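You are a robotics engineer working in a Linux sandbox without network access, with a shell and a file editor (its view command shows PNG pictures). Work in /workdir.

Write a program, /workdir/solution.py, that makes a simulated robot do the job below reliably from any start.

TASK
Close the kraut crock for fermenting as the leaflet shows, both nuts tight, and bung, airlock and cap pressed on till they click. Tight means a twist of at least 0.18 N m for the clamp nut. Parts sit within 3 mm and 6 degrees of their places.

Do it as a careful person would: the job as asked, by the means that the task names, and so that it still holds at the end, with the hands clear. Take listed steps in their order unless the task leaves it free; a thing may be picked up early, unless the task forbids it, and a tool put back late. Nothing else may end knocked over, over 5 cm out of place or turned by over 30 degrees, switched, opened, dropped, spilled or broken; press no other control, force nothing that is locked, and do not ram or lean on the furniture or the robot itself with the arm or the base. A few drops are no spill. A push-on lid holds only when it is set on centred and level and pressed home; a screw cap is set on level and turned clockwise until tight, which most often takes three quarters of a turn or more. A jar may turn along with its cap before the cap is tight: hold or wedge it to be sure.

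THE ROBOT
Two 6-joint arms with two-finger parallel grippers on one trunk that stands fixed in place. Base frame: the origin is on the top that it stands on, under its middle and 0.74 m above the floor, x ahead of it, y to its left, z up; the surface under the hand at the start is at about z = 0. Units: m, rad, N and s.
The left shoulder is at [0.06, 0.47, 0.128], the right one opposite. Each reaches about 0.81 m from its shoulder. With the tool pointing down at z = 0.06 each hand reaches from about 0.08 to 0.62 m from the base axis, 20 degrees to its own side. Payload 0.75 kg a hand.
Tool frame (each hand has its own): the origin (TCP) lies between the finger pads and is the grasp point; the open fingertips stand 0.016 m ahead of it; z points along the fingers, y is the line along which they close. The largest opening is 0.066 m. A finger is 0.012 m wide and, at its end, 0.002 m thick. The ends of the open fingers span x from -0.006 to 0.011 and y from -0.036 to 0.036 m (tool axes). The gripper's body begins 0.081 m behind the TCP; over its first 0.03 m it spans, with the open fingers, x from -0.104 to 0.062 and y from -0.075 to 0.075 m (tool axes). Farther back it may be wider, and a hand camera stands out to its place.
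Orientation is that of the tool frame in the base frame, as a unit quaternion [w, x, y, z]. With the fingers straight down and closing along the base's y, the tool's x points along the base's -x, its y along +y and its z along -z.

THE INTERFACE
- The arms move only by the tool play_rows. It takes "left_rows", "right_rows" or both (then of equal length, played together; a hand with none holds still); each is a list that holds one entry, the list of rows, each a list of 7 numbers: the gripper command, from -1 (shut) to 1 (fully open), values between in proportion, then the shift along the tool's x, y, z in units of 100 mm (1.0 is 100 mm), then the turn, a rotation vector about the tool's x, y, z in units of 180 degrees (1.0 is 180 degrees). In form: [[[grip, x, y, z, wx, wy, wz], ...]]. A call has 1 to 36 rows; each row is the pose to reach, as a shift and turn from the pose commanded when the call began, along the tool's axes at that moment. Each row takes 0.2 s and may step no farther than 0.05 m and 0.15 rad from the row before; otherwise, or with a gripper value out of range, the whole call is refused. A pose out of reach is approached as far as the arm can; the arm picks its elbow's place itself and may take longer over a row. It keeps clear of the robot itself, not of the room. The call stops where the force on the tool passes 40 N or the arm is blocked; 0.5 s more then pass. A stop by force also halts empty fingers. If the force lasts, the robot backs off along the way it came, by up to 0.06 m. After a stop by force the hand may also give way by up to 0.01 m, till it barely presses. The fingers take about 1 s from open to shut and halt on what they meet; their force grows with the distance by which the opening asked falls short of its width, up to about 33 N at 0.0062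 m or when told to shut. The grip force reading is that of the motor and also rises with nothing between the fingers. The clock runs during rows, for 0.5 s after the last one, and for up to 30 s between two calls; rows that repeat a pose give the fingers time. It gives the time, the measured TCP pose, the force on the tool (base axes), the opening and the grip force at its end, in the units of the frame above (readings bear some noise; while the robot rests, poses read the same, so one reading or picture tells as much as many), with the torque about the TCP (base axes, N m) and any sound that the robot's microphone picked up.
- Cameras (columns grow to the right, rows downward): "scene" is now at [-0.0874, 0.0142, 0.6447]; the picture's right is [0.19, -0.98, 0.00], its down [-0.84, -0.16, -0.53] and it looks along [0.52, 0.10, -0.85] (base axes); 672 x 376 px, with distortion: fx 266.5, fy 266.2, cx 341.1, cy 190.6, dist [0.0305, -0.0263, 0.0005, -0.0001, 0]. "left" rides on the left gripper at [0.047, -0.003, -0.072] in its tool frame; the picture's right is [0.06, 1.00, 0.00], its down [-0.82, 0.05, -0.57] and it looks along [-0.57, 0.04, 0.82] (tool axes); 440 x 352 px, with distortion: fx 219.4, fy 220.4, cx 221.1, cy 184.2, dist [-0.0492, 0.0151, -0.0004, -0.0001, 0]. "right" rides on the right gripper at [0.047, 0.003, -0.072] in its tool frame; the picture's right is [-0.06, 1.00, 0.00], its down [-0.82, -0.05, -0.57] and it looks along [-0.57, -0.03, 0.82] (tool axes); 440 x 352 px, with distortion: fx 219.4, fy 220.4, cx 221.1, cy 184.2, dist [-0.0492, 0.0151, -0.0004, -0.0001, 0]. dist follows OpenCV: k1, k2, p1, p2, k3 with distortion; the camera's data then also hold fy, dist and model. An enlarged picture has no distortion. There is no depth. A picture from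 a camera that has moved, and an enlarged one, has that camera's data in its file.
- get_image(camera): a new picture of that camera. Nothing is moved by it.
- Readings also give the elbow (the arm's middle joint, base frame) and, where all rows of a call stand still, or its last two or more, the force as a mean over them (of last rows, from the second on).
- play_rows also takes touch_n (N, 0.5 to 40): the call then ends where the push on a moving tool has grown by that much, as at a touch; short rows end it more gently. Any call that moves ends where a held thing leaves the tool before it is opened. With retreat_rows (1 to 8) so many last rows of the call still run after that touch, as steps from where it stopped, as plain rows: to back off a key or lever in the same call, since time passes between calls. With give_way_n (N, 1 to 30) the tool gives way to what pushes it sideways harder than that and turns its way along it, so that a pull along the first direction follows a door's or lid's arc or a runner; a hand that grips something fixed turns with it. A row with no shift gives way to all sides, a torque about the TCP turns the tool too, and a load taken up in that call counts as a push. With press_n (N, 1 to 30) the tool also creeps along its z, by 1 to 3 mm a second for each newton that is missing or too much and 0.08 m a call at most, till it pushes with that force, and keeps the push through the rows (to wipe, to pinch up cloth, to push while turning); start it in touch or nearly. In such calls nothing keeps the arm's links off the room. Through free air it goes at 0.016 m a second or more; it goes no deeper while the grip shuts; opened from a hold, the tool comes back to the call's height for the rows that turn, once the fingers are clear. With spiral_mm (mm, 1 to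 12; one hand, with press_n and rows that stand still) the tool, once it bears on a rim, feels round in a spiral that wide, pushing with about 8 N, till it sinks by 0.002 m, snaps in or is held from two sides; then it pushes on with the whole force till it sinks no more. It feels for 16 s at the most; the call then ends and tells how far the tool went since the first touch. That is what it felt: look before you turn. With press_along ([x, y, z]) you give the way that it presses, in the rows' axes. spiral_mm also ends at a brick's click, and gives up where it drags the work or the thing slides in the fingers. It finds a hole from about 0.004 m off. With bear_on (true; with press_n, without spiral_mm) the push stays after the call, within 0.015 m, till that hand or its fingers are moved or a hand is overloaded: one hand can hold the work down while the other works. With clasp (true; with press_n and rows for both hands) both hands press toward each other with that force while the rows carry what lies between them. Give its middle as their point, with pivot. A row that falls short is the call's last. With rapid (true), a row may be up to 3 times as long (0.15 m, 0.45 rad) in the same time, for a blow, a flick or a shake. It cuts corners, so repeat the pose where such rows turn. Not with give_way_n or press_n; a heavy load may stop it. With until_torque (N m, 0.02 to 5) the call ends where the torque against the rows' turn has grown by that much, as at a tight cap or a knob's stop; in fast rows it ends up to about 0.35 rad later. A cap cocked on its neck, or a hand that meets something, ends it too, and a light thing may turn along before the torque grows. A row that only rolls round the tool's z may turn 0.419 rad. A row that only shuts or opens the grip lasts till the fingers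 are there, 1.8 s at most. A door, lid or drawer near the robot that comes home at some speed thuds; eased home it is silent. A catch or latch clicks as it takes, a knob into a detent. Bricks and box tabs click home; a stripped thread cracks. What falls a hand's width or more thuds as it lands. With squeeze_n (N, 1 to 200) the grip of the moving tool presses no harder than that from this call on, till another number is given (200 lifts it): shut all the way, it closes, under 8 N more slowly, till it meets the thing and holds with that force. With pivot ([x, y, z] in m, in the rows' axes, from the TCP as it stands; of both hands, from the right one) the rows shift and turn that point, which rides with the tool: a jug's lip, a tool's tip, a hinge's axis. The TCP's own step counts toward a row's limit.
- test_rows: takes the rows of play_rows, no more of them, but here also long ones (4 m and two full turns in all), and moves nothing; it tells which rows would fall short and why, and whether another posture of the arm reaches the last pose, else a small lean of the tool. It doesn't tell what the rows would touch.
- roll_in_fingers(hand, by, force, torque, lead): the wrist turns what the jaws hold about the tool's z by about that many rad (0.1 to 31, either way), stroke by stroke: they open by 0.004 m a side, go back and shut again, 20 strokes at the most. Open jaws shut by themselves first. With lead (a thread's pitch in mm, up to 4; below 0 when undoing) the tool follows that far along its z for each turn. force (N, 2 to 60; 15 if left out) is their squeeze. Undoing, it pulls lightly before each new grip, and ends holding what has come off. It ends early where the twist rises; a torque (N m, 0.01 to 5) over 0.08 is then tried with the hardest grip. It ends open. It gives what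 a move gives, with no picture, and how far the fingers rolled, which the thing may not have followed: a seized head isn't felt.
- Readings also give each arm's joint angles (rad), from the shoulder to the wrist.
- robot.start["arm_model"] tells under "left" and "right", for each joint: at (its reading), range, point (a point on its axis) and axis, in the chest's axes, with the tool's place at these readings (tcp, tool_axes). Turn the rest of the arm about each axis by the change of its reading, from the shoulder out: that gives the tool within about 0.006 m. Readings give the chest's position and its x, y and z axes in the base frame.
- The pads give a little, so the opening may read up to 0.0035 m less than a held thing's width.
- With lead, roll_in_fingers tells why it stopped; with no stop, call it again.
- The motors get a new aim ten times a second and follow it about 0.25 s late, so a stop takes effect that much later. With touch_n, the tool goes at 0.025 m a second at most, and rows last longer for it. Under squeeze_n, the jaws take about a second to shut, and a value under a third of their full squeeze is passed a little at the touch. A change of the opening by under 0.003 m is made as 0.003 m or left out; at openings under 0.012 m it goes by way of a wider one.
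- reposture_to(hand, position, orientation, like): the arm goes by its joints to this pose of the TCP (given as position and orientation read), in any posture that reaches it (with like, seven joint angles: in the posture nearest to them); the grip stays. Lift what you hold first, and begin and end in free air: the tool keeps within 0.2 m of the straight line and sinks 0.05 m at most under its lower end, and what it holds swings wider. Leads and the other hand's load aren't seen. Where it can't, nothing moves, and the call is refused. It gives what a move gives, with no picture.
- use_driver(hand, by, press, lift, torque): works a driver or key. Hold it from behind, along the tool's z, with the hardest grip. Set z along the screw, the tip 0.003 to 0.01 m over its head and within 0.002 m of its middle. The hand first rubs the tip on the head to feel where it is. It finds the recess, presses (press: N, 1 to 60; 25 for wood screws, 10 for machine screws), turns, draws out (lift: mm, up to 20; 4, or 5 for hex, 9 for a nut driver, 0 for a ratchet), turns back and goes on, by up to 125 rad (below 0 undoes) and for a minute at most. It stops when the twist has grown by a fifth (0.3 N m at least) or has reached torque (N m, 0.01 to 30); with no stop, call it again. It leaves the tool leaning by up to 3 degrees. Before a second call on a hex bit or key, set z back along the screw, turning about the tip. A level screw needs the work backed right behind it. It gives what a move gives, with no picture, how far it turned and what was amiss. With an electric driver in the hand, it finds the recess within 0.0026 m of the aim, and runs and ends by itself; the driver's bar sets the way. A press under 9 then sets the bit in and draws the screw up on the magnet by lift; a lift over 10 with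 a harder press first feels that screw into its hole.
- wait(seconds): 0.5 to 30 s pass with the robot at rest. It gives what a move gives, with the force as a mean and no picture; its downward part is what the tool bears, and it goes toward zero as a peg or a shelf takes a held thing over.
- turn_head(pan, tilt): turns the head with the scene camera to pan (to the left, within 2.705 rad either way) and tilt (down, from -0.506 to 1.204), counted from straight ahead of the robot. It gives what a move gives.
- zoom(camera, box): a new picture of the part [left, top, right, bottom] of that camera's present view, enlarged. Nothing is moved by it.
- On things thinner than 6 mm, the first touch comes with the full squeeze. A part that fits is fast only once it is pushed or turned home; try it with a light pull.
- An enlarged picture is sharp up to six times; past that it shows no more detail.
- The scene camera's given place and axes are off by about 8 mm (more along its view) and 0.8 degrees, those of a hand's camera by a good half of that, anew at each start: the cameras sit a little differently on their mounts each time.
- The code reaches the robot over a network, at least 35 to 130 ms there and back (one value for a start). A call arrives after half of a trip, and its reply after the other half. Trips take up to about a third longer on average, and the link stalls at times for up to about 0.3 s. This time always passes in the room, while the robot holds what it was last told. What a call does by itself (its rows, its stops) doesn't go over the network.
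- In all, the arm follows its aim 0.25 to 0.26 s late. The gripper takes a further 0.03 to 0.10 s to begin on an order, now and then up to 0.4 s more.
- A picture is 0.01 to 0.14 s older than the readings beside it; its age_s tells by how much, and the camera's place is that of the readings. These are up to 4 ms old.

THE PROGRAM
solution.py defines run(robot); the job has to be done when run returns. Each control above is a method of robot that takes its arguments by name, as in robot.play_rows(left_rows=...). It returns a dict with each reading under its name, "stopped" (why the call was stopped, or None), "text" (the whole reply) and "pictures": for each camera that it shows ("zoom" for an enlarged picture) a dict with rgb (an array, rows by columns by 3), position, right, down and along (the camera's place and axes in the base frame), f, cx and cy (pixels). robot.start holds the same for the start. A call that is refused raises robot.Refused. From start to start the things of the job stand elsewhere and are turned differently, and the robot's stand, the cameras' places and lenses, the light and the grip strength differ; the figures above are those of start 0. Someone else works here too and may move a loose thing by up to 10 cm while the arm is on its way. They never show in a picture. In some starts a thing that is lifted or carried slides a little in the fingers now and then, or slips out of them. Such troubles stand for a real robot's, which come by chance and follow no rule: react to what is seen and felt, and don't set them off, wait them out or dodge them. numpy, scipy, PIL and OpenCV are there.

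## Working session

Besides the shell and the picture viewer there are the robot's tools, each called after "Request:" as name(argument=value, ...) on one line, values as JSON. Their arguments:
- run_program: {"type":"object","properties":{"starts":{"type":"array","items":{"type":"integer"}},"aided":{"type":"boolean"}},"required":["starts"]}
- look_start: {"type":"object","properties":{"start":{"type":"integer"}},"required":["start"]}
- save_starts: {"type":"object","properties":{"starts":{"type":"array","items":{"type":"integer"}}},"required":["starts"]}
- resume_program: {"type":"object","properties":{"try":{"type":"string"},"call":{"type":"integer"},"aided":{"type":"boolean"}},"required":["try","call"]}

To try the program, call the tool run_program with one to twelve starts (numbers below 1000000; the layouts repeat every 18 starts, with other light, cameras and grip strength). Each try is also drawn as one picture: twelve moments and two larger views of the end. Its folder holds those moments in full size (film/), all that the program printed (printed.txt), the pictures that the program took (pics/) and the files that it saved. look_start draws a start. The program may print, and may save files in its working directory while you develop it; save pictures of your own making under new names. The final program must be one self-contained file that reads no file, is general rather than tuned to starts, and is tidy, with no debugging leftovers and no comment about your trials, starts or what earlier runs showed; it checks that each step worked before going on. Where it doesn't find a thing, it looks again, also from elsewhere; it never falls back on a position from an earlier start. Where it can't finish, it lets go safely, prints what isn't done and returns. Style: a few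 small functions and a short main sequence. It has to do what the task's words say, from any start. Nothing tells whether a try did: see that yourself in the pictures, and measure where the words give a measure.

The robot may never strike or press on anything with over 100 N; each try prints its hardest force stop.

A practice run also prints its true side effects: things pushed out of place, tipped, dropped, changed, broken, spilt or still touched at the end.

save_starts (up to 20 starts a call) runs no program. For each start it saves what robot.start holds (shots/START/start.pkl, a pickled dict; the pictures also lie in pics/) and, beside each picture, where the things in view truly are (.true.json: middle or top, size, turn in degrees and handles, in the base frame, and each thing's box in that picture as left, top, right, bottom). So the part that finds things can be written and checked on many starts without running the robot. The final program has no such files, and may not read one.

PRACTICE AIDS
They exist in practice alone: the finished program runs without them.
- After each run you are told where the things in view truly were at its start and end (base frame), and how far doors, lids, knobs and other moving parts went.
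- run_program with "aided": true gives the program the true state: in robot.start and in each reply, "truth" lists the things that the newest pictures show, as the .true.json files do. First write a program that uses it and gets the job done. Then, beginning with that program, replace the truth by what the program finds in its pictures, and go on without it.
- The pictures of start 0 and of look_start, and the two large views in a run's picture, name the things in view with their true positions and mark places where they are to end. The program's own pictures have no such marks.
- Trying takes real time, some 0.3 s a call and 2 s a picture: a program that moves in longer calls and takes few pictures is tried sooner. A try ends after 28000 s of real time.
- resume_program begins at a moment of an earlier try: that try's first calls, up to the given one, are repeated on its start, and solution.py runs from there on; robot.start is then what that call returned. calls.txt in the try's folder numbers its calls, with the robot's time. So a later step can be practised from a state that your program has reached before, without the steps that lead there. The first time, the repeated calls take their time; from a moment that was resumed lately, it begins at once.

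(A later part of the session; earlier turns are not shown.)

```bash
cd /workdir && cat src/g_handling.py && cat src/d_parts.py
```

```text
# ---------------------------------------------------------------- picking up and putting down

CLEAR_VIEW = 50


def holds(arm, part):
    return 0.55 < arm.opening / MM / HANDLES[part.kind].width < 1.3


def measure_load(arm, picture=None):
    """Measures how the held part sits in the fingers."""
    part, pads = arm.load, arm.tool @ frame(PAD)
    if not holds(arm, part):
        raise Trouble(f'the {part.kind} has slipped out')
    picture = picture or arm.masked(arm.close_up(apply(arm.tool @ part.in_hand, part.shape.middle), part.shape.radius))
    fits = [(0.4, part.in_hand)]
    for angles, reach, sway, doubt in (([0], 0.005, 0.3, 0), ([0, -4, 4, -8, 8], 0.004, 1, 0.08), ([0, *range(-78, 79, 12)], 0.012, 1, 0.18)):
        if max(quality for quality, _ in fits) < 0.9 - doubt:
            poses = [pads @ spin('y', angle * DEG) @ frame(-PAD) @ part.in_hand for angle in angles]
            pose, quality = measure_one(picture, part.shape, poses, reach, spread([3, 0.5, 3], sway * np.array([1.5, 4, 3])), pads)
            fits.append((quality - doubt, inv(arm.tool) @ pose))
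        if part.kind == 'bung' or part.sunk:
            break
    part.in_hand = max(fits, key=lambda found: found[0])[1]


def park(bench, arms):
    for arm in arms:
        if abs(arm.q - parking(arm)).max() > 0.1:
            travel(bench, arm, parking(arm))
            arm.anchor(arm.aim)
        arm.trim = np.eye(4)


def approach(bench, arm, pose, opening):
    """Takes one empty hand to a pose, with the other out of the way."""
    park(bench, [other for other in bench.arms if other is not arm])
    arm.open(opening * MM)
    travel(bench, arm, arm.joints_for(pose))


def confirm(bench, arm, part):
    """Measures a part from the hand above it, and tells whether it lies as the grip was planned for."""
    picture = arm.masked(arm.close_up(part.middle, part.shape.radius + 0.015))
    picture.hide_behind(bench.bodies([part]), 2)
    expected, on_table = part.pose, part.middle[2] < 0.06
    sigma = spread([10, 10, 2], [0.5, 0.5, 5] if on_table else [3, 3, 5])
    pose, quality = locate(picture, part, [[expected]], 0.012, sigma)
    if quality < 0.75:
        other, rival = locate(picture, part, part.rests(part.middle) if on_table else [askew(expected)], 0.018, sigma)
        pose, quality = (other, rival) if rival > quality + 0.1 else (pose, quality)
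    if quality < (part.least_quality if on_table else 0.4):
        part.forget()
        bench.spot(arm, [part])
        raise Trouble(f'the {part.kind} is not where it was')
    part.pose = nearest_twin(part.kind, pose, expected)
    return misfit(part, pose, expected)[2] < 15


def pick(bench, part, move):
    """Lifts a part, unless a close look calls for another plan. Tells which."""
    arm, handle = move.arm, HANDLES[part.kind]
    approach(bench, arm, up(HOVER) @ part.pose @ move.grasp, CLEAR_VIEW if part.sunk else handle.opening)
    if not confirm(bench, arm, part):
        return False
    arm.open(handle.opening * MM)
    goal = up(-1.5 * MM * min(part.misses, 2)) @ part.pose @ move.grasp
    arm.line(up(0.025) @ goal)
    arm.line(up(0.005) @ goal)
    arm.come_down(goal, 1.0)
    arm.relax()
    arm.close(handle.force)
    if abs(arm.opening / MM - handle.width) > 2 + part.misses / 2:
        part.misses += 1
        raise Trouble(f'missed the {part.kind}')
    aside = apply(inv(arm.tool) @ goal, PAD)[1]
    part.in_hand, part.planned = frame((0, -aside, 0)) @ inv(arm.tool) @ part.pose, inv(move.grasp)
    part.pose, part.not_at, part.misses, arm.load = None, (), 0, part
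    part.fitted = part.sunk = part.jammed = False
    arm.line(up(HOVER) @ arm.tool)
    measure_load(arm)
    return True


def carry(bench, arm, target):
    """Takes the held part over the target; gives the index of the pose chosen there."""
    part, terrain = arm.load, Terrain(bench.bodies())
    as_planned = all(np.less(misfit(part, part.in_hand, part.planned), (5, 5, 7)))
    tools = target.poses @ inv(np.array([part.in_hand, part.planned][:1 + as_planned]))[:, None]
    costs = target.costs(arm, tools, terrain, HANDLES[part.kind]) + 50 * np.arange(len(tools))[:, None]
    best = cheapest(costs, f'set the {part.kind} down as it is held')
    travel(bench, arm, arm.joints_for(up(target.hover) @ tools[best]))
    return best[1]


def let_go(arm, relax=True):
    if relax:
        arm.relax()
    part, arm.load = arm.load, None
    part.pose = arm.tool @ part.in_hand
    arm.open(HANDLES[part.kind].opening * MM)
    arm.line(up(HOVER) @ arm.tool)


def put_down(bench, arm, target):
    part = arm.load
    part.at_crock = part.sunk = False
    pose = target.poses[carry(bench, arm, target)]
    measure_load(arm)
    arm.line(up(0.008) @ pose @ inv(part.in_hand))
    arm.come_down(up(0.003) @ pose @ inv(part.in_hand), 1.5)
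    arm.lower(0.006)
    let_go(arm)
    part.pose = pose


def make_room(bench, part):
    """Sets aside the nearest of the loose parts that keep the hands from a part."""
    others = [other for other in bench.loose() if other is not part and other.pose is not None]
    others.sort(key=lambda other: norm(other.middle - part.middle) - other.shape.radius)
    for other in others[:3] * int(Planner(bench, part, others[:3]).can_pick()):
        for move, _ in itertools.islice(Planner(bench, other).table_moves(), 60):
            if move.cost < 20 and norm(move.target.poses[0, :3, 3] - part.middle) > 0.15:
                if pick(bench, other, move):
                    put_down(bench, move.arm, move.target)
                return
    part.forget()
    raise Trouble(f'no way to grip the {part.kind} where it seems to be')


def fetch(bench, part, target):
    """Gets the part into a hand that can take it to the target."""
    for _ in range(7):
        planner = Planner(bench, part)
        if not planner.can_pick():
            make_room(bench, part)
            continue
        move = planner.first_move(target)
        if pick(bench, part, move):
            if move.target is target:
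                return move.arm
            put_down(bench, move.arm, move.target)
    raise Trouble(f'no grip found for the {part.kind}')


def empty_hand(bench, arm):
    """Draws a hand back after trouble, and sets what it still holds on the table."""
    part = arm.load
    if part:
        arm.close(HANDLES[part.kind].force)
    if part and not holds(arm, part):
        arm.load = None
    if not arm.load and arm.grip == -1:
        arm.open(arm.opening + 0.008)
    if arm.tool[2, 3] < 0.24:
        arm.follow(np.linspace(arm.q, raised(arm, arm.q, arm.tool[2, 3] + 0.05, (0, 0)), 6))
    if arm.load:
        put_down(bench, arm, Planner(bench, part).spot_for_load(arm))


def clear_hands(bench):
    for arm in bench.arms:
        if arm.load or arm.troubled:
            empty_hand(bench, arm)
        arm.troubled = False
    park(bench, bench.arms)


# ---------------------------------------------------------------- the parts and where they are

# Colour against the table's: log red/green, log blue/green, log brightness; then the tolerance of each.
COLOURS = {
    'crock': (0.47, -0.47, -0.80, 0.20, 0.22, 0.35), 'holder': (0.44, -0.55, -0.50, 0.12, 0.15, 0.35),
    'lid': (0.35, -0.52, -0.05, 0.12, 0.16, 0.35), 'grid': (0.13, -0.12, 0.45, 0.09, 0.09, 0.32),
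    'stone': (0.14, -0.14, -0.10, 0.09, 0.09, 0.50), 'seal': (0.95, -0.45, -0.55, 0.40, 0.22, 0.60),
    'nut': (-0.42, 0.42, -0.45, 0.27, 0.25, 0.60), 'bung': (0.13, -0.07, -0.95, 0.16, 0.16, 0.50),
    'cup': (0.05, -0.075, 0.27, 0.05, 0.05, 0.25), 'bell': (1.30, -0.15, -0.65, 0.40, 0.20, 0.55),
    'cap': (0.33, -1.50, -0.25, 0.22, 0.60, 0.50),
}
TABLE = (0, 0, -0.2, 0.07, 0.07, 0.45)
CELL = 0.003
AREA = np.dstack(np.meshgrid(np.arange(-0.1, 0.7, CELL), np.arange(-0.58, 0.7, CELL), indexing='ij'))
OPEN_TABLE = (norm(AREA) > 0.075) & ((AREA[..., 0] > 0.08) | (abs(AREA[..., 1]) < 0.36))
LID_TOP = 0.1347
LYING = {'cup': 16.5, 'bell': 10.75, 'nut': 13.95, 'bung': 13.3}


@dataclass(eq=False)
class Part:
    """Its pose is None while it is held or not found. In the hand, it was gripped as planned and lies as in_hand."""
    kind: str
    pose: np.ndarray = None
    in_hand: np.ndarray = None
    planned: np.ndarray = None
    not_at: tuple = ()
    at_crock: bool = False
    sunk: bool = False
    jammed: bool = False
    fitted: bool = False
    misses: int = 0
    turns: float = 0

    @property
    def shape(self):
        return SUNK_STONE if self.sunk else SHAPES[self.kind]

    @property
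    def least_quality(self):
        """The fit from which it counts as seen; the clear cup shows few edges."""
        return 0.39 if self.kind == 'cup' else 0.53

    def forget(self):
        self.not_at, self.pose, self.sunk, self.fitted = (*self.not_at, self.middle), None, False, False

    @property
    def body(self):
        return self.shape, self.pose

    @property
    def middle(self):
        return apply(self.pose, self.shape.middle)

    def stand_at(self, middle):
        self.pose = frame(middle, (0, 0, np.arctan2(self.pose[1, 0], self.pose[0, 0]))) @ frame(-self.shape.middle)

    def rests(self, position, step=5):
        """The ways in which it can lie on the table with its middle over a position, in groups."""
        middle = self.shape.middle
        turns = spin('z', np.arange(0, 180 if self.kind in ('crock', 'lid') else 360, step) * DEG)
        ways = [(np.eye(4)[None] if self.kind not in ('crock', 'holder', 'lid', 'stone') else turns, middle[2])]
        if self.kind in LYING:
            ways.append((turns[::2] @ spin('y', np.pi / 2), LYING[self.kind] * MM))
        return [frame((*position[:2], height)) @ turned @ frame(-middle) for turned, height in ways]


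def askew(pose):
    """A pose, and the same tipped over a little in many ways."""
    return [pose @ frame(turn=(x * DEG, y * DEG, 0)) for x, y in itertools.product((0, -5, 5, -11, 11, -18, 18), repeat=2)]


def best_turn(picture, bodies, widest):
    """The turn about the first body's axis at which lugs, ears and nuts fit best; the round middle is left out."""
    shape, axis = bodies[0]
    turns = axis @ spin('z', np.arange(-widest, widest + 1, 3) * DEG) @ inv(axis)
    return turns[search(picture.with_hidden([(DRUM, axis @ up(2 * shape.middle[2]))]),
                        [[(shape, turn @ pose) for shape, pose in bodies] for turn in turns], 6)[0]]


def locate(picture, part, groups, reach, sigma):
    """The best fit of a part from groups of poses, and its quality. What lies on its side is tried end for end."""
    tried = [measure_one(picture, part.shape, poses, reach, sigma) for poses in groups]
    pose = max(tried, key=lambda found: found[1])[0]
    if 1 < tilt(pose) < 2.1:
        waist = np.array([0, 0, 0.0384]) if part.kind == 'cup' else part.shape.middle
        swapped = pose @ frame(waist) @ spin('y', np.pi) @ frame(-waist)
        tried.append(measure_one(picture, part.shape, [swapped], reach, sigma))
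    elif part.kind in ('crock', 'lid'):
        tried.append(measure_one(picture, part.shape, [best_turn(picture, [(part.shape, pose)], 90) @ pose], 0.004, sigma))
    return max(tried, key=lambda found: found[1])


def tints(picture):
    """Each pixel's colour against that of the table round it, as in COLOURS."""
    r, g, b = np.log(cv2.GaussianBlur(picture.rgb.astype(np.float32), (0, 0), 0.8) + 10).transpose(2, 0, 1)
    colour = np.dstack([r - g, b - g, (r + g + b) / 3])
    ground = picture.on_level(np.dstack(np.meshgrid(*map(np.arange, picture.size))), 0)
    bare = (norm((ground[..., :2] - (0.25, 0.05)) / (0.35, 0.55)) < 1) & (picture.screen > 8)
    if not bare.any():
        return colour * np.nan
    usual = np.median(colour[bare], 0)
    table = (abs(colour - usual) < (0.06, 0.06, 0.4)).all(2).astype(np.float32)[..., None]
    near = cv2.blur(np.dstack([(colour - usual) * table, table]), (91, 91))
    return colour - usual - near[..., :3] / (near[..., 3:] + 0.02)


def coloured(picture, part):
    """The pixels that have the part's colour, in light or shade."""
    colour = np.array(COLOURS[part.kind])
    return (abs(tints(picture) - colour[:3]) < colour[3:] * (1.3, 1.3, 3)).all(2)


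def has_colour(picture, part, pose):
    """Whether the part's colour shows where it would be in a pose."""
    alike = coloured(picture, part)[picture.depths([(part.shape, pose)]) < np.minimum(picture.screen + 0.004, 8)]
    return alike.sum() > 0.4 * len(alike) + 30


def from_above(pictures, colour, height):
    """Map over AREA of where the pictures show a colour, and of where they see at all."""
    points = np.dstack([AREA, AREA[..., 0] * 0 + height])
    alike, seen = np.zeros((2, *AREA.shape[:2]), np.float32)
    for picture in pictures:
        if picture.tints is None:
            picture.tints = tints(picture)
        uv = picture.pixels(np.eye(4), points)[0]
        shown = (sample(picture.screen, uv) > 8) & ((uv > 0) & (uv < picture.size)).all(2)
        alike += shown * sample((abs(picture.tints - colour[:3]) < colour[3:]).all(2).astype(np.float32), uv)
        seen += shown
    return alike / np.maximum(seen, 1), seen > 0


def sightings(part, pictures):
    """Places where a patch of the part's colour and size lies on the table, the likeliest first."""
    shape = part.shape
    alike, seen = from_above(pictures, COLOURS[part.kind], shape.middle[2])
    other = np.maximum(alike, seen - from_above(pictures, TABLE, shape.middle[2])[0])
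    span = int(shape.radius * 1.5 / CELL) + 5
    r = np.hypot(*np.mgrid[-span:span + 1, -span:span + 1]) * CELL / (shape.radius + CELL)
    ring = (r > 1.15) & (r <= r[0, span])
    area = shape.area / (3 if part.kind == 'cup' else 1)
    score = np.minimum(cv2.filter2D(alike, -1, (r < 1) * (1 - 0.3 * r * r)) * CELL ** 2 / area, 1.2)
    score *= np.maximum(0, 1 - 1.3 * cv2.filter2D(other, -1, ring / ring.sum())) ** 2 * OPEN_TABLE
    for _ in range(3):
        if score.max() < 0.12:
            return
        distance = norm(AREA - AREA[np.unravel_index(score.argmax(), score.shape)])
        score[distance < max(shape.radius, 0.03)] = 0
        yield np.r_[np.average(AREA[distance < shape.radius], 0, alike[distance < shape.radius] + 1e-6), shape.middle[2]]


PUSH_FITS = {'bung': 1, 'cup': 2, 'cap': 3}


class Bench:
    """All that is known about the things on the table."""

    def __init__(self, head, arms):
        self.head, self.arms, self.ear = head, arms, arms[0].ear
        kinds = 'leaflet crock holder lid grid seal stone stone cap bell nut nut bung cup'
        self.parts = [Part(kind) for kind in kinds.split()]
        self.crock = self.named('crock')[0]

    def named(self, *kinds):
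        return [part for kind in kinds for part in self.parts if part.kind == kind]

    def known(self, but=()):
        return [part for part in self.parts if part.pose is not None and part not in but]

    def bodies(self, but=()):
        bases = [(ARM_BASE, frame(apply(nudge(arm.errors[6:12]), arm.shoulder) * (1, 1, 0))) for arm in self.arms]
        return [(POST, np.eye(4)), *bases, *[part.body for part in self.known(but)]]

    def assembly(self, but=None):
        """The crock and the parts that show on it."""
        hidden = [but] + self.named('grid', 'stone') * self.named('lid')[0].fitted
        return [self.crock] + [part for part in self.parts if part.fitted and part not in hidden]

    def loose(self):
        return [part for part in self.parts if not part.fitted and part.kind in HANDLES]

    def clicked(self, part):
        """Whether a push fit and all those beneath it were heard going home."""
        return self.ear.fits >= PUSH_FITS[part.kind]

    def move_crock(self, motion):
        for part in self.known(self.named('leaflet')):
            if part.middle[2] > 0.06:
                part.pose = motion @ part.pose

    def find_leaflet(self, doubt):
        """The leaflet stands somewhere at the back, facing the robot; doubt is that of the table's height in mm."""
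        picture, leaflet = self.head.whole(), self.named('leaflet')[0]
        picture.hide_behind(self.bodies([leaflet]), 2)
        groups = [[frame((x, y, 0), (0, 0, yaw * DEG)) for y in (0, -0.15, 0.15) for yaw in range(-105, -74, 3)]
                  for x in (0.58, 0.65, 0.72)]
        pose, quality = locate(picture, leaflet, groups, 0.1, spread([60, 60, doubt], [doubt / 8, doubt / 8, 5]))
        if quality > 0.5:
            leaflet.pose = pose

    def identify(self, part, camera, position, doubt):
        """Looks closely at a position, and takes the part's pose from there if its outline fits."""
        picture = camera.close_up(position, part.shape.radius + 0.015)
        if camera in self.arms:
            camera.masked(picture)
        picture.hide_behind(self.bodies([part]), 2)
        sigma = spread([30, 30, doubt], [doubt / 8, doubt / 8, 6])
        pose, quality = locate(picture, part, part.rests(position), 0.012 + part.shape.radius / 4, sigma)
        uv = picture.pixels(pose, part.shape.cloud)[0]
        if quality > part.least_quality and ((uv > 0) & (uv < picture.size)).all(1).mean() > 0.7:
            part.pose, part.at_crock = pose, False
            return True
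        return False

    def spot(self, camera, parts, doubt=2.0, pictures=None):
        """Looks for those of the parts that have no pose."""
        missing = [part for part in parts if part.pose is None and part.kind in COLOURS]
        if missing:
            pictures = pictures or camera.overview()
            for picture in pictures:
                picture.hide_behind(self.bodies())
        for part in missing:
            places = [place for place in sightings(part, pictures)
                      if camera is not self.head or all(norm(place - wrong) > 0.02 for wrong in part.not_at)]
            if any(self.identify(part, camera, place, doubt) for place in places):
                for picture in pictures:
                    picture.hide_behind([part.body])

    def crock_motion(self, picture, parts, reach, widest):
        """How the crock has slid and turned (by up to some degrees) in a picture, and the fit's quality."""
        def slid(motion, reach):
            poses, quality = measure(picture, [[(part.shape, motion @ part.pose) for part in parts]],
                                     motion @ self.crock.pose @ up(0.13), reach,
                                     spread([reach / MM, reach / MM, 0.05], [0.005, 0.005, 3]))
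            return poses[0] @ inv(self.crock.pose), quality

        motion, quality = slid(np.eye(4), reach)
        turn = best_turn(picture, [(part.shape, motion @ part.pose) for part in parts], widest) if widest else np.eye(4)
        return (motion, quality) if turn[0, 0] > 0.9999 else max((motion, quality), slid(turn @ motion, 0.006), key=lambda f: f[1])

    def follow_crock(self):
        """Measures the crock, with all that is on it, from the head; searches round about if it has moved."""
        for reach in (0.012, 0.11, 0.012):
            picture = self.head.close_up(apply(self.crock.pose, np.array([0, 0, 0.1])), 0.09 + reach)
            motion, quality = self.crock_motion(picture, self.assembly(), reach, 90)
            if quality > 0.5 or reach > 0.1:
                self.move_crock(motion)
            if quality > 0.5 and reach < 0.1:
                return
        raise Trouble('the crock is not to be seen')

    def find_on_crock(self, part, seat):
        """Looks from the head for a part in or near its seat, across it, or where its colour shows on the lid."""
        picture, (lid,) = self.head.close_up(apply(self.crock.pose, np.array([0, 0, 0.14])), 0.11), self.named('lid')
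        picture.hide_behind([other.body for other in self.assembly(but=part)], 1)
        searches = [([seat.pose], 0), (askew(seat.pose @ up(0.004)), 0)]
        if lid.fitted:
            top = apply(seat.on.pose, seat.on.shape.cloud)[:, 2].max()
            on_lid = picture.depths([lid.body]) < np.minimum(picture.screen + 0.003, 8)
            patch = cv2.blur(np.float32(coloured(picture, part) & on_lid), (15, 15))
            spot = picture.on_level(np.array(cv2.minMaxLoc(patch)[3], float), LID_TOP + part.shape.middle[2])
            searches += [(up(top) @ poses, 0.15 * (part.kind == 'bell')) for poses in part.rests(seat.pose[:3, 3])[1:]]
            searches += [(up(LID_TOP) @ poses, 0) for poses in part.rests(spot)] * int(patch.max() > 0.7)
        best = 0.6 if part.kind == 'stone' else 0.4
        for poses, bonus in searches:
            pose, quality = locate(picture, part, [poses], 0.012, spread([8, 8, 1], [2, 2, 5]))
            if quality * (1 + bonus) > best and (part.kind == 'cup' or has_colour(picture, part, pose)):
                part.pose, best = pose, quality * (1 + bonus)

    def refresh(self):
        """Forgets loose parts where the head sees bare table (but not the clear cup), and looks for the missing."""
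        pictures = self.head.overview()
        bare = from_above(pictures, TABLE, 0.005)[0]
        for part in self.loose():
            if part.pose is not None and part.middle[2] < 0.06 and part.kind != 'cup':
                i, j = np.rint((apply(part.pose, part.shape.cloud)[:, :2] - AREA[0, 0]) / CELL).astype(int).T
                if bare[i.clip(0, len(bare) - 1), j.clip(0, bare.shape[1] - 1)].mean() > 0.8:
                    part.pose = None
        self.spot(self.head, self.loose(), pictures=pictures)

    def level(self):
        """Corrects the head camera's height and tilt so that the large things stand upright on z = 0."""
        rows = [np.eye(3, 4) / (0.015, 0.014, 0.014, 1)]
        for part in self.known(self.named('leaflet')):
            rows.append(np.r_[1, part.middle[:2], part.pose[2, 3]] * part.shape.radius / 0.06 / MM)
            rows.append(np.c_[np.eye(2, 3, 1), -part.pose[:2, 2]] * part.shape.radius / 0.1 / (0.4 * DEG))
        height, along_x, along_y = least_squares(lambda p: np.vstack(rows) @ np.r_[p, -1], np.zeros(3), loss='soft_l1').x
        correction = frame((0, 0, -height), (-along_y, along_x, 0))
        self.head.correction = correction @ self.head.correction
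        for part in self.known():
            eye, middle = self.head.viewpoint[:3, 3], apply(correction, part.middle)
            part.stand_at(eye + (middle - eye) * (part.shape.middle[2] - eye[2]) / (middle[2] - eye[2]))

    def take_stock(self):
        """Levels the head camera by the large things, then looks for the rest."""
        large = self.named('crock', 'holder', 'lid', 'grid')
        self.find_leaflet(12)
        self.spot(self.head, large, doubt=12)
        self.level()
        for part in large:
            if part.pose is not None:
                self.identify(part, self.head, part.middle, 6)
        self.level()
        self.find_leaflet(3)
        self.spot(self.head, self.parts)
```

```bash
cd /workdir; cat dev/x_pop.py; cat dev/x_t.py; cat dev/x_dev.py; cat tmp/nu5.py; cat tmp/ld.py
```

```text
TAGS='grid stone1 stone2 chk1 chk2 seal lid start1 run2 run1 tight1 tight2 again1 bung cup bell again2 cap'.split()
def tr(arm):
    t=arm.reply.get('truth') or TRUTH[0] or []
    return ' '.join('%s %.0f/%s'%(x['name'].split()[-1],x['centre'][2]*1e3,x['tilt']) for x in t if any(x['name'].endswith(k) for k in('bung','cup','cap')) and .13<x['centre'][2]<.23)
def _pressed2(r,a,goal,force,point): note('     ',tr(a))
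wrap(Arm,'press',_pressed2)
def grab(bench,part,seat):
    (arm,grasp),handle=reach_seat(bench,part,seat),HANDLES[part.kind]
    check(bench,arm,part,seat,seat.limits)
    arm.line(up(0.005)@seat.pose@grasp); arm.come_down(seat.pose@grasp,.5,PAD); arm.close(handle.force)
    return arm,arm.tool
def release(bench,arm,part,goal):
    arm.open(HANDLES[part.kind].opening*MM); arm.line(up(.035)@goal); note('XP released fits',bench.ear.fits,tr(arm))
def pull(bench,part,seat):
    arm,goal=grab(bench,part,seat); n=bench.ear.fits
    for h in (1.5,3,5,7,10,14):
        arm.line(up(h*MM)@goal,free=False)
        if bench.ear.fits<n or arm.tool[2,3]-goal[2,3]>.005: break
    note('XP pull',part.kind,h,'popped' if bench.ear.fits<n else 'SILENT','rise %.1f'%((arm.tool[2,3]-goal[2,3])*1e3),tr(arm))
    bench.ear.fits=PUSH_FITS[part.kind]-1
    arm.line(up(.001)@goal,free=False); release(bench,arm,part,goal)
def pry(bench,part,seat):
    global press_home
    keep=press_home
    def ph(bench,arm,part,goal,point):
        n=bench.ear.fits; d=np.array([np.cos(CALLS[0]),np.sin(CALLS[0]),0])
        arm.press(goal,0,point); arm.press(goal,8,point)
        for s in (2,4,6,8):
            arm.press(frame(d*s*MM)@goal,8,point)
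            if bench.ear.fits<n: break
        note('XP pry',s,'fits',bench.ear.fits,tr(arm))
        arm.relax()
    press_home=ph
    try: arm=press_top(bench,part,seat)
    finally: press_home=keep
    note('XP pried fits',bench.ear.fits,tr(arm))
def variant(bench,part,seat,name):
    arm,goal=grab(bench,part,seat); c=apply(goal,PAD)
    with contextlib.suppress(Trouble):
        if name=='twist': seq=[nudge_about(c,np.array([0,0,0,0,0,a*DEG]))@goal for a in(0,10,-10,0)]
        if name=='circle': seq=[frame((r*np.cos(a)*MM,r*np.sin(a)*MM,0))@goal for r,a in [(0,0)]+[(2.5,a) for a in np.arange(6)*1.05]+[(0,0)]]
        if name=='lift':
            arm.line(up(.008)@goal,free=False); arm.line(goal,step=.003,free=False); press_home(bench,arm,part,goal,PAD); seq=[]
        for g in seq:
            arm.press(g,14,PAD)
            if bench.clicked(part): break
        arm.press(goal,2,PAD)
    release(bench,arm,part,goal)
def recover(bench,part,seat,first):
    for name in [first]+[n for n in ('grip','twist','circle','lift','tip') if n!=first and (n!='tip' or part.kind=='cap')]:
        if bench.clicked(part): return
        if name=='grip': arm=press_gripped(bench,part,seat)
        elif name=='tip': arm=press_top(bench,part,seat)
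        else: variant(bench,part,seat,name)
        note('XP recover',part.kind,name,'OK' if bench.clicked(part) else 'FAILED',tr(bench.arms[0]))
def job(bench,save):
    for tag,step in zip(TAGS,leaflet_steps(bench)):
        attempt(bench,fit_part,*step[1:]); save(tag)
        part,seat=step[2:4]
        for how,first in {'cup':[(pull,'grip')],'cap':[(pull,'grip'),(pry,'grip'),(pull,'tip'),(pry,'grip'),(pry,'tip'),(pull,'grip')]}.get(tag,[]):
            try: how(bench,part,seat); recover(bench,part,seat,first)
            except Trouble as t:
                note('XP trouble',t)
                if tag=='cap': return
            save('x')
    attempt(bench,clear_hands)
def run(robot): dev_run(robot,job)
TAGS='grid stone1 stone2 chk1 chk2 seal lid start1 run2 run1 tight1 tight2 again1 bung cup bell again2 cap'.split()
def job(bench,save):
    for tag,step in list(zip(TAGS,leaflet_steps(bench)))[TAGS.index(FROM):TAGS.index(TO)+1]:
        attempt(bench,fit_part,*step[1:]); save(tag)
    attempt(bench,clear_hands)
FROM,TO='grid','cap'
def run(robot): dev_run(robot,job)
import pickle,time,os,traceback,builtins
LOG=[]; CALLS=[0]; MOVES=[]; OUT=open('notes.txt','w')
np.set_printoptions(suppress=True,precision=1,linewidth=200)
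T0=time.time()
def note(*a): builtins.print(f'[{CALLS[0]}]',*[round(x,2) if isinstance(x,float) else x for x in a],flush=True,file=OUT)
def print(*a):
    import sys
    note('PRINT',*a); e=sys.exc_info()[1]
    if e is not None and not isinstance(e,Trouble): note('EXC',traceback.format_exc()[-700:])
TRUTH=[None]
class Counted:
    def __init__(s,r): s.r=r; s.start=r.start; s.Refused=r.Refused
    def __getattr__(s,n):
        f=getattr(s.r,n)
        def g(**k):
            CALLS[0]+=1; r=f(**k)
            if 'truth' in r: TRUTH[0]=r['truth']
            if n=='test_rows' and 'every row is in' not in r['text']: note('TEST',r['text'][:200])
            if n not in('zoom','test_rows','get_image'):
                MOVES.append(dict(call=CALLS[0],name=n,opt={a:b for a,b in k.items() if 'rows' not in a},reply={a:b for a,b in r.items() if a!='pictures'}))
                for l in r['text'].split('\n'):
                    if any(w in l.lower() for w in('sound','click','thud','crack','heard')): note('SOUND',l[:150])
                if r.get('stopped'): note('STOP',r['stopped'][:110].replace('; the commanded pose is now the measured one',''))
            return r
        return g
def wrap(cls,name,after):
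    f=getattr(cls,name)
    def g(*a,**k):
        r=f(*a,**k); after(r,*a,**k); return r
    setattr(cls,name,g)
def hook(name,after):
    f=globals()[name]
    def g(*a,**k):
        r=f(*a,**k); after(r,*a,**k); return r
    globals()[name]=g
def _played(r,a,path,**k): MOVES[-1].update(side=a.side,aim=path[-1].copy(),q=a.q.copy(),tool=a.tool,sag=a.sag.copy(),rows=len(path),ok=r)
wrap(Arm,'play',_played)
_fit=fit; LAST=[None]; KEEP=[False]
def kind_of(shape): return ([k for k,v in SHAPES.items() if v is shape]+['stone'])[0]
def fit(pictures,scene,*a,**k):
    r=_fit(pictures,scene,*a,**k); LAST[0]=(pictures,scene(r.x),r); return r
def pack(p): return dict(jpg=cv2.imencode('.jpg',p.rgb,[cv2.IMWRITE_JPEG_QUALITY,97,cv2.IMWRITE_JPEG_SAMPLING_FACTOR,cv2.IMWRITE_JPEG_SAMPLING_FACTOR_444])[1],f=p.f,centre=p.centre,pose=p.pose,png=cv2.imencode('.png',(p.screen*2000).astype(np.uint16))[1])
def keep(tag):
    pictures,scene,r=LAST[0]; n=0
    for p,b in zip(pictures,scene):
        LOG.append(dict(call=CALLS[0],tag=tag,kinds=[kind_of(s) for s,_ in b],poses=[T for _,T in b],q=r.quality(slice(n,n+len(b))),pic=pack(p),truth=TRUTH[0])); n+=len(b)
def _measured(r,picture,scenes,basis,reach,sigma):
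    import inspect
    if 'sight' not in [f.function for f in inspect.stack(0)[1:5]]:
        LOG.append(dict(call=CALLS[0],tag='m',kinds=[kind_of(s) for s,_ in scenes[0]],poses=r[0],q=r[1],pic=pack(picture),truth=TRUTH[0]))
hook('measure',_measured)
def true_rel(bench,part,pose):
    if not TRUTH[0]: return ''
    c=[t for t in TRUTH[0] if t['name']=='kraut crock']; m=apply(pose,part.shape.middle)
    p=sorted([t for t in TRUTH[0] if t['name'].endswith(part.kind)],key=lambda t:norm(t['centre']-m))
    if not c or not p: return ''
    C=frame((*c[0]['centre'][:2],0),(0,0,c[0]['yaw']*DEG))
    if C[:2,0]@bench.crock.pose[:2,0]<0: C=C@spin('z',np.pi)
    return 'true',apply(inv(C),np.array(p[0]['centre']))*1e3,p[0]['tilt']
_sight=sight
def sight(bench,arm,part,seat):
    try: pose,seated=_sight(bench,arm,part,seat)
    except Trouble: r=LAST[0][2]; note(' sight failed',part.kind,(r.matched).round(),(r.expected).round()); raise
    finally: keep('sight'); qs=[round(float(l['q']),2) for l in LOG[-2:]]; r=LAST[0][2]; n=len(r.matched)//2; qs+=['own %.2f/%.2f'%(r.quality([0]),r.quality([n]))]
    rel=inv(bench.crock.pose)@pose
    note(' sight',part.kind,arm.side[0],*qs,apply(rel,part.shape.middle)*1e3,*true_rel(bench,part,pose),'mis',np.array(misfit(part,pose,seated)),'trim',(apply(arm.trim,pose[:3,3])-pose[:3,3])*1e3)
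    return pose,seated
def probe(arm,nut,torque,angle,start):
    r=arm.reply; s=arm.side; g=apply(inv(start),apply(nut.pose,NUT_GRIP[:3,3]))
    note('h %.1f turn %.0f T %s'%(nut.pose[2,3]*1e3,angle/DEG,','.join('%.2f'%t for t in torque)),'dev',(apply(arm.tool,g)-apply(start,g))*1e3,'M',r[s+'_moment'],'w',r[s+'_grip_width'],'lag6 %.0f'%((arm.aim-arm.q)[5]*1e3),truth(arm,'nut',nut.middle) if AIDED[0] else '')
hook('reach_nut',lambda r,*a:note('stroke',r[0].side,len(r[1]),180-tilt(r[1][0])/DEG))
hook('turn_nut',lambda r,arm,nut,*a,**k:note('h %.1f turns %.2f T %s'%(nut.pose[2,3]*1e3,nut.turns,','.join('%.2f'%t for t in r))))
def _pressed(r,a,goal,force,point): note('  press',force,(apply(a.tool,point)-apply(goal,point))*1e3,'Fz',a.reply[a.side+'_force'][2])
wrap(Arm,'press',_pressed)
hook('pick',lambda r,bench,part,move:r and note('picked',part.kind,move.arm.side,'cost %.1f lean %.0f'%(move.cost,180-tilt(move.arm.tool)/DEG),'w %.1f'%(move.arm.opening*1e3),twist(move.grasp@part.in_hand)/spread(1,1)))
def save(bench,start,tag):
    st=dict(start={k:v for k,v in start.items()},fits=bench.ear.fits,calls=CALLS[0],parts=[p.__dict__ for p in bench.parts],head=(bench.head.correction,bench.head.lens.pose,bench.head.lens.f,bench.head.lens.centre,bench.head.lens.size),
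        arms=[{k:(bench.parts.index(v) if k=='load' and v else v) for k,v in a.__dict__.items() if k not in('robot','lens','reply','ear')} for a in bench.arms])
    pickle.dump(st,open(f'state_{tag}.pkl','wb')); note('== saved',tag,'%.0f s'%(time.time()-T0),'cpu %.0f'%time.process_time())
    pickle.dump(dict(log=LOG,moves=MOVES),open('log.pkl','wb'))
def load(robot,path):
    st=pickle.load(open(path,'rb')); robot.start=st['start']; CALLS[0]=st['calls']
    so=Ear(st.get('fits',0)); arms=[Arm(robot,s,so) for s in('left','right')]; head=Head.__new__(Head); head.robot=robot; head.lens=Picture.__new__(Picture)
    head.correction,head.lens.pose,head.lens.f,head.lens.centre,head.lens.size=st['head']
    b=Bench(head,arms)
    for p,d in zip(b.parts,st['parts']): p.__dict__.update(d); p.not_at=p.not_at if isinstance(p.not_at,tuple) else ()
    for a,d in zip(arms,st['arms']):
        a.__dict__.update({k:v for k,v in d.items() if k not in('low','high','sounds','ear')})
        if a.load is not None: a.load=b.parts[a.load]
    return b
def dev_run(robot,job,state=None):
    robot=Counted(robot); AIDED[0]='truth' in robot.start; bench=None
    try:
        if state: bench=load(robot,state)
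        else: bench=get_ready(robot); save(bench,robot.start,'ready')
        KEEP[0]=True
        job(bench,lambda tag:save(bench,robot.start,tag))
    except Exception as e:
        note('EXC',traceback.format_exc()[-900:] if not isinstance(e,Trouble) else (e,[f.name for f in traceback.extract_tb(e.__traceback__)][2:]))
        builtins.print('EXC',repr(e)[:100])
        if bench: save(bench,robot.start,'exc')
    pickle.dump(dict(log=LOG,moves=MOVES),open('log.pkl','wb'))
def truth(arm,name,near):
    t=arm.robot.zoom(camera=arm.side,box=[0,0,440,352]).get('truth',[])
    return [([round(c*1e3) for c in x['centre']],round(x['yaw']),x['tilt']) for x in t if name in x['name'] and norm(np.array(x['centre'][:2])-near[:2])<.04]
AIDED=[False]
import sys,pickle,numpy as np
run,a,b=sys.argv[1],int(sys.argv[2]),int(sys.argv[3])
d=pickle.load(open(f'runs/{run}/log.pkl','rb')); ref=None
for m in d['moves']:
    if a<=m['call']<=b and 'side' in m:
        r=m['reply']; s=m['side']; t=r.get('truth',[]); T=m['tool']; p=T[:3,3]
        n=sorted([x for x in t if 'nut' in x['name']],key=lambda x:np.linalg.norm(x['centre']-p))[:1]; c=[x for x in t if x['name']=='kraut crock']
        print(m['call'],m['rows'],'yaw %.1f'%np.degrees(np.arctan2(T[1,1],T[0,1])),'p',np.round(p*1e3).astype(int),'w %.1f g %.0f'%(r[s+'_grip_width']*1e3,r[s+'_grasp_force']),'M',r[s+'_moment'],'Tz %.2f'%(-T[:3,2]@r[s+'_moment']),'lag',np.round((m['aim']-m['q'])*1e3).astype(int),'nut',[(x['yaw'],round(x['centre'][2]*1e3)) for x in n],'crock',[(x['yaw'],round(x['centre'][0]*1e3),round(x['centre'][1]*1e3)) for x in c])
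import pickle,sys,types
sys.path.insert(0,'/workdir/dev')
from lib import *
import lib
np.set_printoptions(suppress=True,precision=2,linewidth=200)
def load(run,tag):
    st=pickle.load(open(f'/workdir/runs/{run}/state_{tag}.pkl','rb')); robot=types.SimpleNamespace(start=st['start'])
    so=[]; arms=[Arm(robot,s,so) for s in('left','right')]; head=Head.__new__(Head); head.robot=robot; head.lens=Picture.__new__(Picture)
    head.correction,head.lens.pose,head.lens.f,head.lens.centre,head.lens.size=st['head']
    b=Bench(head,arms)
    for p,d in zip(b.parts,st['parts']): p.__dict__.update(d)
    for a,d in zip(arms,st['arms']):
        a.__dict__.update({k:v for k,v in d.items() if k not in('low','high','sounds')})
        if a.load is not None: a.load=b.parts[a.load]
        a.failures=[]
    return b
```

```bash
cd /workdir && cat src/a_geometry.py src/b_shapes.py; cat dev/sum.sh dev/n.sh; ls runs | tail -30
```

```text
"""Closes a kraut crock: grid, stones, seal, lid, nuts, bung, airlock cup, bell and cap.

Parts are found by colour and measured by fitting their outlines to the pictures. Each arm is
calibrated against them, and each part is lined up with its seat by sight before it goes down.
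Poses are 4 x 4 matrices in the base frame; shapes are given in mm.
"""
import contextlib
import copy
import functools
import itertools
from dataclasses import dataclass

import cv2
import numpy as np
from scipy.optimize import least_squares
from scipy.spatial.transform import Rotation

MM = 0.001
DEG = np.pi / 180


class Trouble(Exception):
    """A step did not work out."""


# ---------------------------------------------------------------- poses

def frame(shift=(0, 0, 0), turn=(0, 0, 0)):
    shift, turn = np.broadcast_arrays(np.array(shift, float), np.array(turn, float))
    pose = np.tile(np.eye(4), (shift.size // 3, 1, 1))
    pose[:, :3, :3] = Rotation.from_rotvec(turn.reshape(-1, 3).copy()).as_matrix()
    pose[:, :3, 3] = shift.reshape(-1, 3)
    return pose.reshape(*shift.shape[:-1], 4, 4)


def spin(axis, angle):
    return frame(turn=np.multiply.outer(angle, np.eye(3)['xyz'.index(axis)]))


def up(height):
    return frame(np.multiply.outer(height, (0, 0, 1)))


def nudge(x):
    return frame(x[..., :3], x[..., 3:6])


def nudge_about(point, x):
    return frame(point) @ nudge(x) @ frame(-point)


def twist(pose):
    turn = Rotation.from_matrix(pose[..., :3, :3].reshape(-1, 3, 3)).as_rotvec()
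    return np.concatenate([pose[..., :3, 3], turn.reshape(*pose.shape[:-2], 3)], -1)


def inv(pose):
    return np.linalg.inv(pose)


def apply(pose, points):
    return points @ pose[:3, :3].T + pose[:3, 3]


def norm(v):
    return np.linalg.norm(v, axis=-1)


def unit(v):
    return v / np.maximum(norm(v), 1e-12)[..., None]


def spread(shift, turn):
    """Six standard deviations, from mm and degrees."""
    return np.r_[np.ones(3) * shift * MM, np.ones(3) * turn * DEG]


def tilt(pose):
    return np.arccos(np.clip(pose[..., 2, 2], -1, 1))


# ---------------------------------------------------------------- shapes

def divide(points, step, scale=1):
    points = np.array(points, float)
    runs = [np.linspace(a, b, max(1, int(norm((b - a) * scale) / step + 0.99)), endpoint=False)
            for a, b in zip(points, points[1:])]
    return np.vstack(runs + [points[-1:]])


def lathe(profile, at=(0, 0)):
    r, z = divide(profile, 6 if np.max(profile) > 60 else 4).T
    a = np.linspace(0, 2 * np.pi, 24 if r.max() < 5 else 56 if r.max() < 30 else 96, endpoint=False)
    return np.dstack([at[0] + np.outer(r, np.cos(a)), at[1] + np.outer(r, np.sin(a)), np.outer(z, a * 0 + 1)])


def loft(*outlines, step=5):
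    """A solid through outlines of (x, y, z) corners, from the lowest up."""
    corners = np.hstack(outlines)
    rings = np.hsplit(divide([*corners, corners[0]], step * len(outlines) ** 0.5)[:-1], len(outlines))
    levels = [rings[0] * 0 + rings[0].mean(0), *rings, rings[-1] * 0 + rings[-1].mean(0)]
    runs = [np.linspace(a, b, int(norm(b - a).mean() / step) + 1, endpoint=False) for a, b in zip(levels, levels[1:])]
    return np.vstack(runs + [levels[-1:]])


def at_height(outline, z):
    return [(x, y, z) for x, y in outline]


def oblong(x0, x1, y0, y1, z):
    return np.array([(x0, y0, z), (x1, y0, z), (x1, y1, z), (x0, y1, z)], float)


def block(x0, x1, y, z0, z1, step=5):
    return loft(oblong(x0, x1, -y, y, z0), oblong(x0, x1, -y, y, z1), step=step)


def arc(radius, chord, corners=40):
    a = np.linspace(np.arcsin(chord / radius), np.pi - np.arcsin(chord / radius), corners)
    return radius * np.c_[np.cos(a), np.sin(a)]


def bore(radius, z, x):
    return lathe([(radius + 0.4, z + 0.01), (radius, z), (radius, z - 4)], (x, 0))


class Shape:
    """A mesh of quads, with the edges that may show as outline or crease."""

    def __init__(self, *skins, creases=True):
        faces, edges = [], []
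        for skin in skins:
            v = skin * MM
            w = np.roll(v, -1, 1)
            quads = np.stack([v[:-1], w[:-1], w[1:], v[1:]], 2)
            n = unit(np.cross(quads[:, :, 2] - quads[:, :, 0], quads[:, :, 3] - quads[:, :, 1]))
            faces.append(np.concatenate([quads, n[:, :, None]], 2).reshape(-1, 5, 3))
            edges.append(np.stack([v[1:-1], w[1:-1], n[:-1], n[1:]], 2).reshape(-1, 4, 3))
            edges.append(np.stack([v[:-1], v[1:], np.roll(n, 1, 1), n], 2).reshape(-1, 4, 3))
        faces, edges = np.vstack(faces), np.vstack(edges)
        edges = edges[(edges[:, 2] * edges[:, 3]).sum(1) < 0.99999]
        self.quads, self.normals = faces[:, :4], faces[:, 4]
        self.points, self.along, self.sides = edges[:, :2].mean(1), edges[:, 1] - edges[:, 0], edges[:, 2:]
        self.sharp = ((edges[:, 2] * edges[:, 3]).sum(1) < 0.3) & creases
        corners = faces[:, 0]
        self.cloud = corners[np.unique(np.round(corners / 0.005), axis=0, return_index=True)[1]]
        self.middle = (corners.min(0) + corners.max(0)) / 2
        self.radius = norm(corners - self.middle).max()
        self.area = np.cross(faces[:, 2] - faces[:, 0], faces[:, 3] - faces[:, 1])[:, 2].clip(0).sum() / 2

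    def edges_within(self, radius):
        inner, kept = copy.copy(self), norm(self.points[:, :2]) < radius * MM
        inner.points, inner.along, inner.sides, inner.sharp = (a[kept] for a in (self.points, self.along, self.sides, self.sharp))
        return inner


STUD = 80
SHAPES = {
    'crock': Shape(
        lathe([(49, 0), (59, 5.5), (63.5, 18), (64.5, 98), (65.8, 106), (67.8, 110), (67.8, 113), (67.2, 114.4), (65.7, 115),
               (57.6, 115), (56.8, 115.8), (56.8, 119.1), (56.1, 119.8), (54.7, 119.8), (54, 119.1), (54, 73.5), (0, 73.5)]),
        block(60, 92.7, 13.7, 102, 113.6), block(-92.7, -60, 13.7, 102, 113.6),
        *[lathe([(2.9, 113.6), (2.9, 148.1), (2.3, 148.7), (0, 148.7)], (x, 0)) for x in (STUD, -STUD)]),
    'holder': Shape(block(-60, 60, 25, 0, 23.3), bore(10.6, 23.3, -30), bore(5.6, 23.3, 30)),
    'leaflet': Shape(loft(*[[(x, -98, 4), (x, 53, 4), (x, 53, 265)] for x in (-210, 210)], step=10)),
    'grid': Shape(lathe([(0, 0), (51, 0), (51, 3.8), (7, 3.8), (7, 36), (6.4, 37.4), (5, 38), (0, 38)])),
    'stone': Shape(loft(*[at_height(arc(50 - bevel, 9.15 + bevel, 15), z) for bevel, z in ((0.9, 0), (0, 0.9), (0, 14.25), (0.75, 15))]),
                   lathe([(7.75, 15), (7.75, 27.9), (7, 29.7), (5.15, 30.5), (0, 30.5)], (0, 28.15))),
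    'seal': Shape(lathe([(57.8, 4), (57.8, 0.7), (58.5, 0), (65.9, 0), (66.6, 0.7), (66.6, 7.2), (65.9, 7.9), (58.5, 7.9),
                         (57.8, 7.2), (57.8, 4)])),
    'lid': Shape(loft(*[at_height([(94, 17), *arc(69, 17), (-94, 17), (-94, -17), *-arc(69, 17), (94, -17)], z) for z in (0, 11.4)]),
                 lathe([(21.8, 11.4), (21.8, 25), (10, 25), (10, 11.4)]), bore(3.7, 11.4, STUD), bore(3.7, 11.4, -STUD)),
    'nut': Shape(lathe([(3.1, 5), (3.1, 0), (7, 0), (7, 4), (13.4, 4), (14, 4.6), (14, 14.4), (13.4, 15), (3.1, 15), (3.1, 10)])),
    'bung': Shape(lathe([(0, 0), (8.6, 0), (9.5, 12.2), (15, 12.2), (15, 22.4), (14.2, 23.2), (4.7, 23.2), (4.7, 18)])),
    'cup': Shape(lathe([(0, 0), (4, 0), (4.95, 2), (4.95, 19.2), (15.5, 19.2), (16.5, 20.2), (16.5, 59), (13.7, 59),
                        (13.7, 21), (4.95, 21), (4.95, 51), (2.9, 51), (2.9, 47)]),
                 lathe([(16.4, 36.95), (16.55, 36.95), (16.55, 38.45), (16.4, 38.45)])),
    'bell': Shape(lathe([(0, 0), (10.75, 0), (10.75, 28.2), (9.75, 29.2), (0, 29.2)])),
    'cap': Shape(lathe([(0, 0), (19.85, 0), (19.85, 10.3), (18.85, 11.3), (0, 11.3)])),
}

# Deep in the crock, a stone's round edge can't be told from the foot of the wall.
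SUNK_STONE = SHAPES['stone'].edges_within(46)
DRUM = Shape(lathe([(0, -150), (71, -150), (71, -8), (0, -8)]))
ARM_BASE = Shape(lathe([(0, 0), (106, 0), (106, 12), (72, 12), (72, 100), (50, 160), (0, 160)]))
POST = Shape(lathe([(0, 0), (45, 0), (45, 10), (0, 10)]), loft(oblong(-25, 25, -25, 25, 0), oblong(-90, -45, -22, 22, 480), step=9))
HAND = Shape(block(-30, 30, 75, -110, -70, 16), block(36, 62, 16, -110, -63, 12), block(-115, -30, 28, -135, -82, 16),
             block(-40, 40, 40, -240, -110, 22))


def finger(back):
    """The finger on the +y side, from its tip to `back` along the tool's z."""
    tip = np.array([(-1.75, 0, 16), (8.16, 0, 16), (8.16, 1.6, 16), (-1.75, 1.6, 16)])
    knuckle = np.array([(-11, 1.6, -20), (14, 1.6, -20), (15.5, 17, -20), (-6, 12, -20)])
    skin = loft(tip + (knuckle - tip) * (16 - back) / 36, tip, step=2 if back > -30 else 8)
    return [Shape(s, creases=False) for s in (skin, skin[:, ::-1] * (1, -1, 1))]


FINGER_TIPS, FINGERS = finger(-20), finger(-60)


def fingers(shapes, tool, opening):
    return [(shape, tool @ frame((0, side * opening / 2, 0))) for shape, side in zip(shapes, (1, -1))]


#!/bin/bash
# sum.sh run starts... : troubles only
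r=$1; shift
for s in "$@"; do echo "=== $s"; grep -E 'PRINT|STOP|EXC|SOUND|saved|TEST' runs/${r}_start$s/notes.txt | grep -v 'torque grew' | sed -E 's/ [0-9]+ s cpu [0-9]+//; s/== saved /+/; s/stopped in row [0-9]+ //; s/\(the readings.*//; s/PRINT //; s/SOUND heard: //' | cut -c1-95 | tr '\n' ' '; echo; done
#!/bin/bash
awk -F'[][]' -v a=$2 -v b=$3 '$2>=a && $2<=b' runs/$1/notes.txt | sed -E 's/ +/ /g; s/\[ /[/g; s/ \]/]/g; s/w 0.03 //; s/ trim.*//; s/ sight//; s/stopped in row [0-9]+ //' | cut -c1-${4:-135}
040_start122
040_start123
040_start124
041_start124
042_start116
043_start113
044_start126
044_start129
044_start130
044_start131
044_start132
044_start134
044_start136
044_start137
044_start138
044_start139
044_start142
044_start143
045_start144
045_start145
045_start146
045_start147
045_start148
045_start149
045_start150
045_start151
045_start152
045_start153
045_start154
045_start155
```

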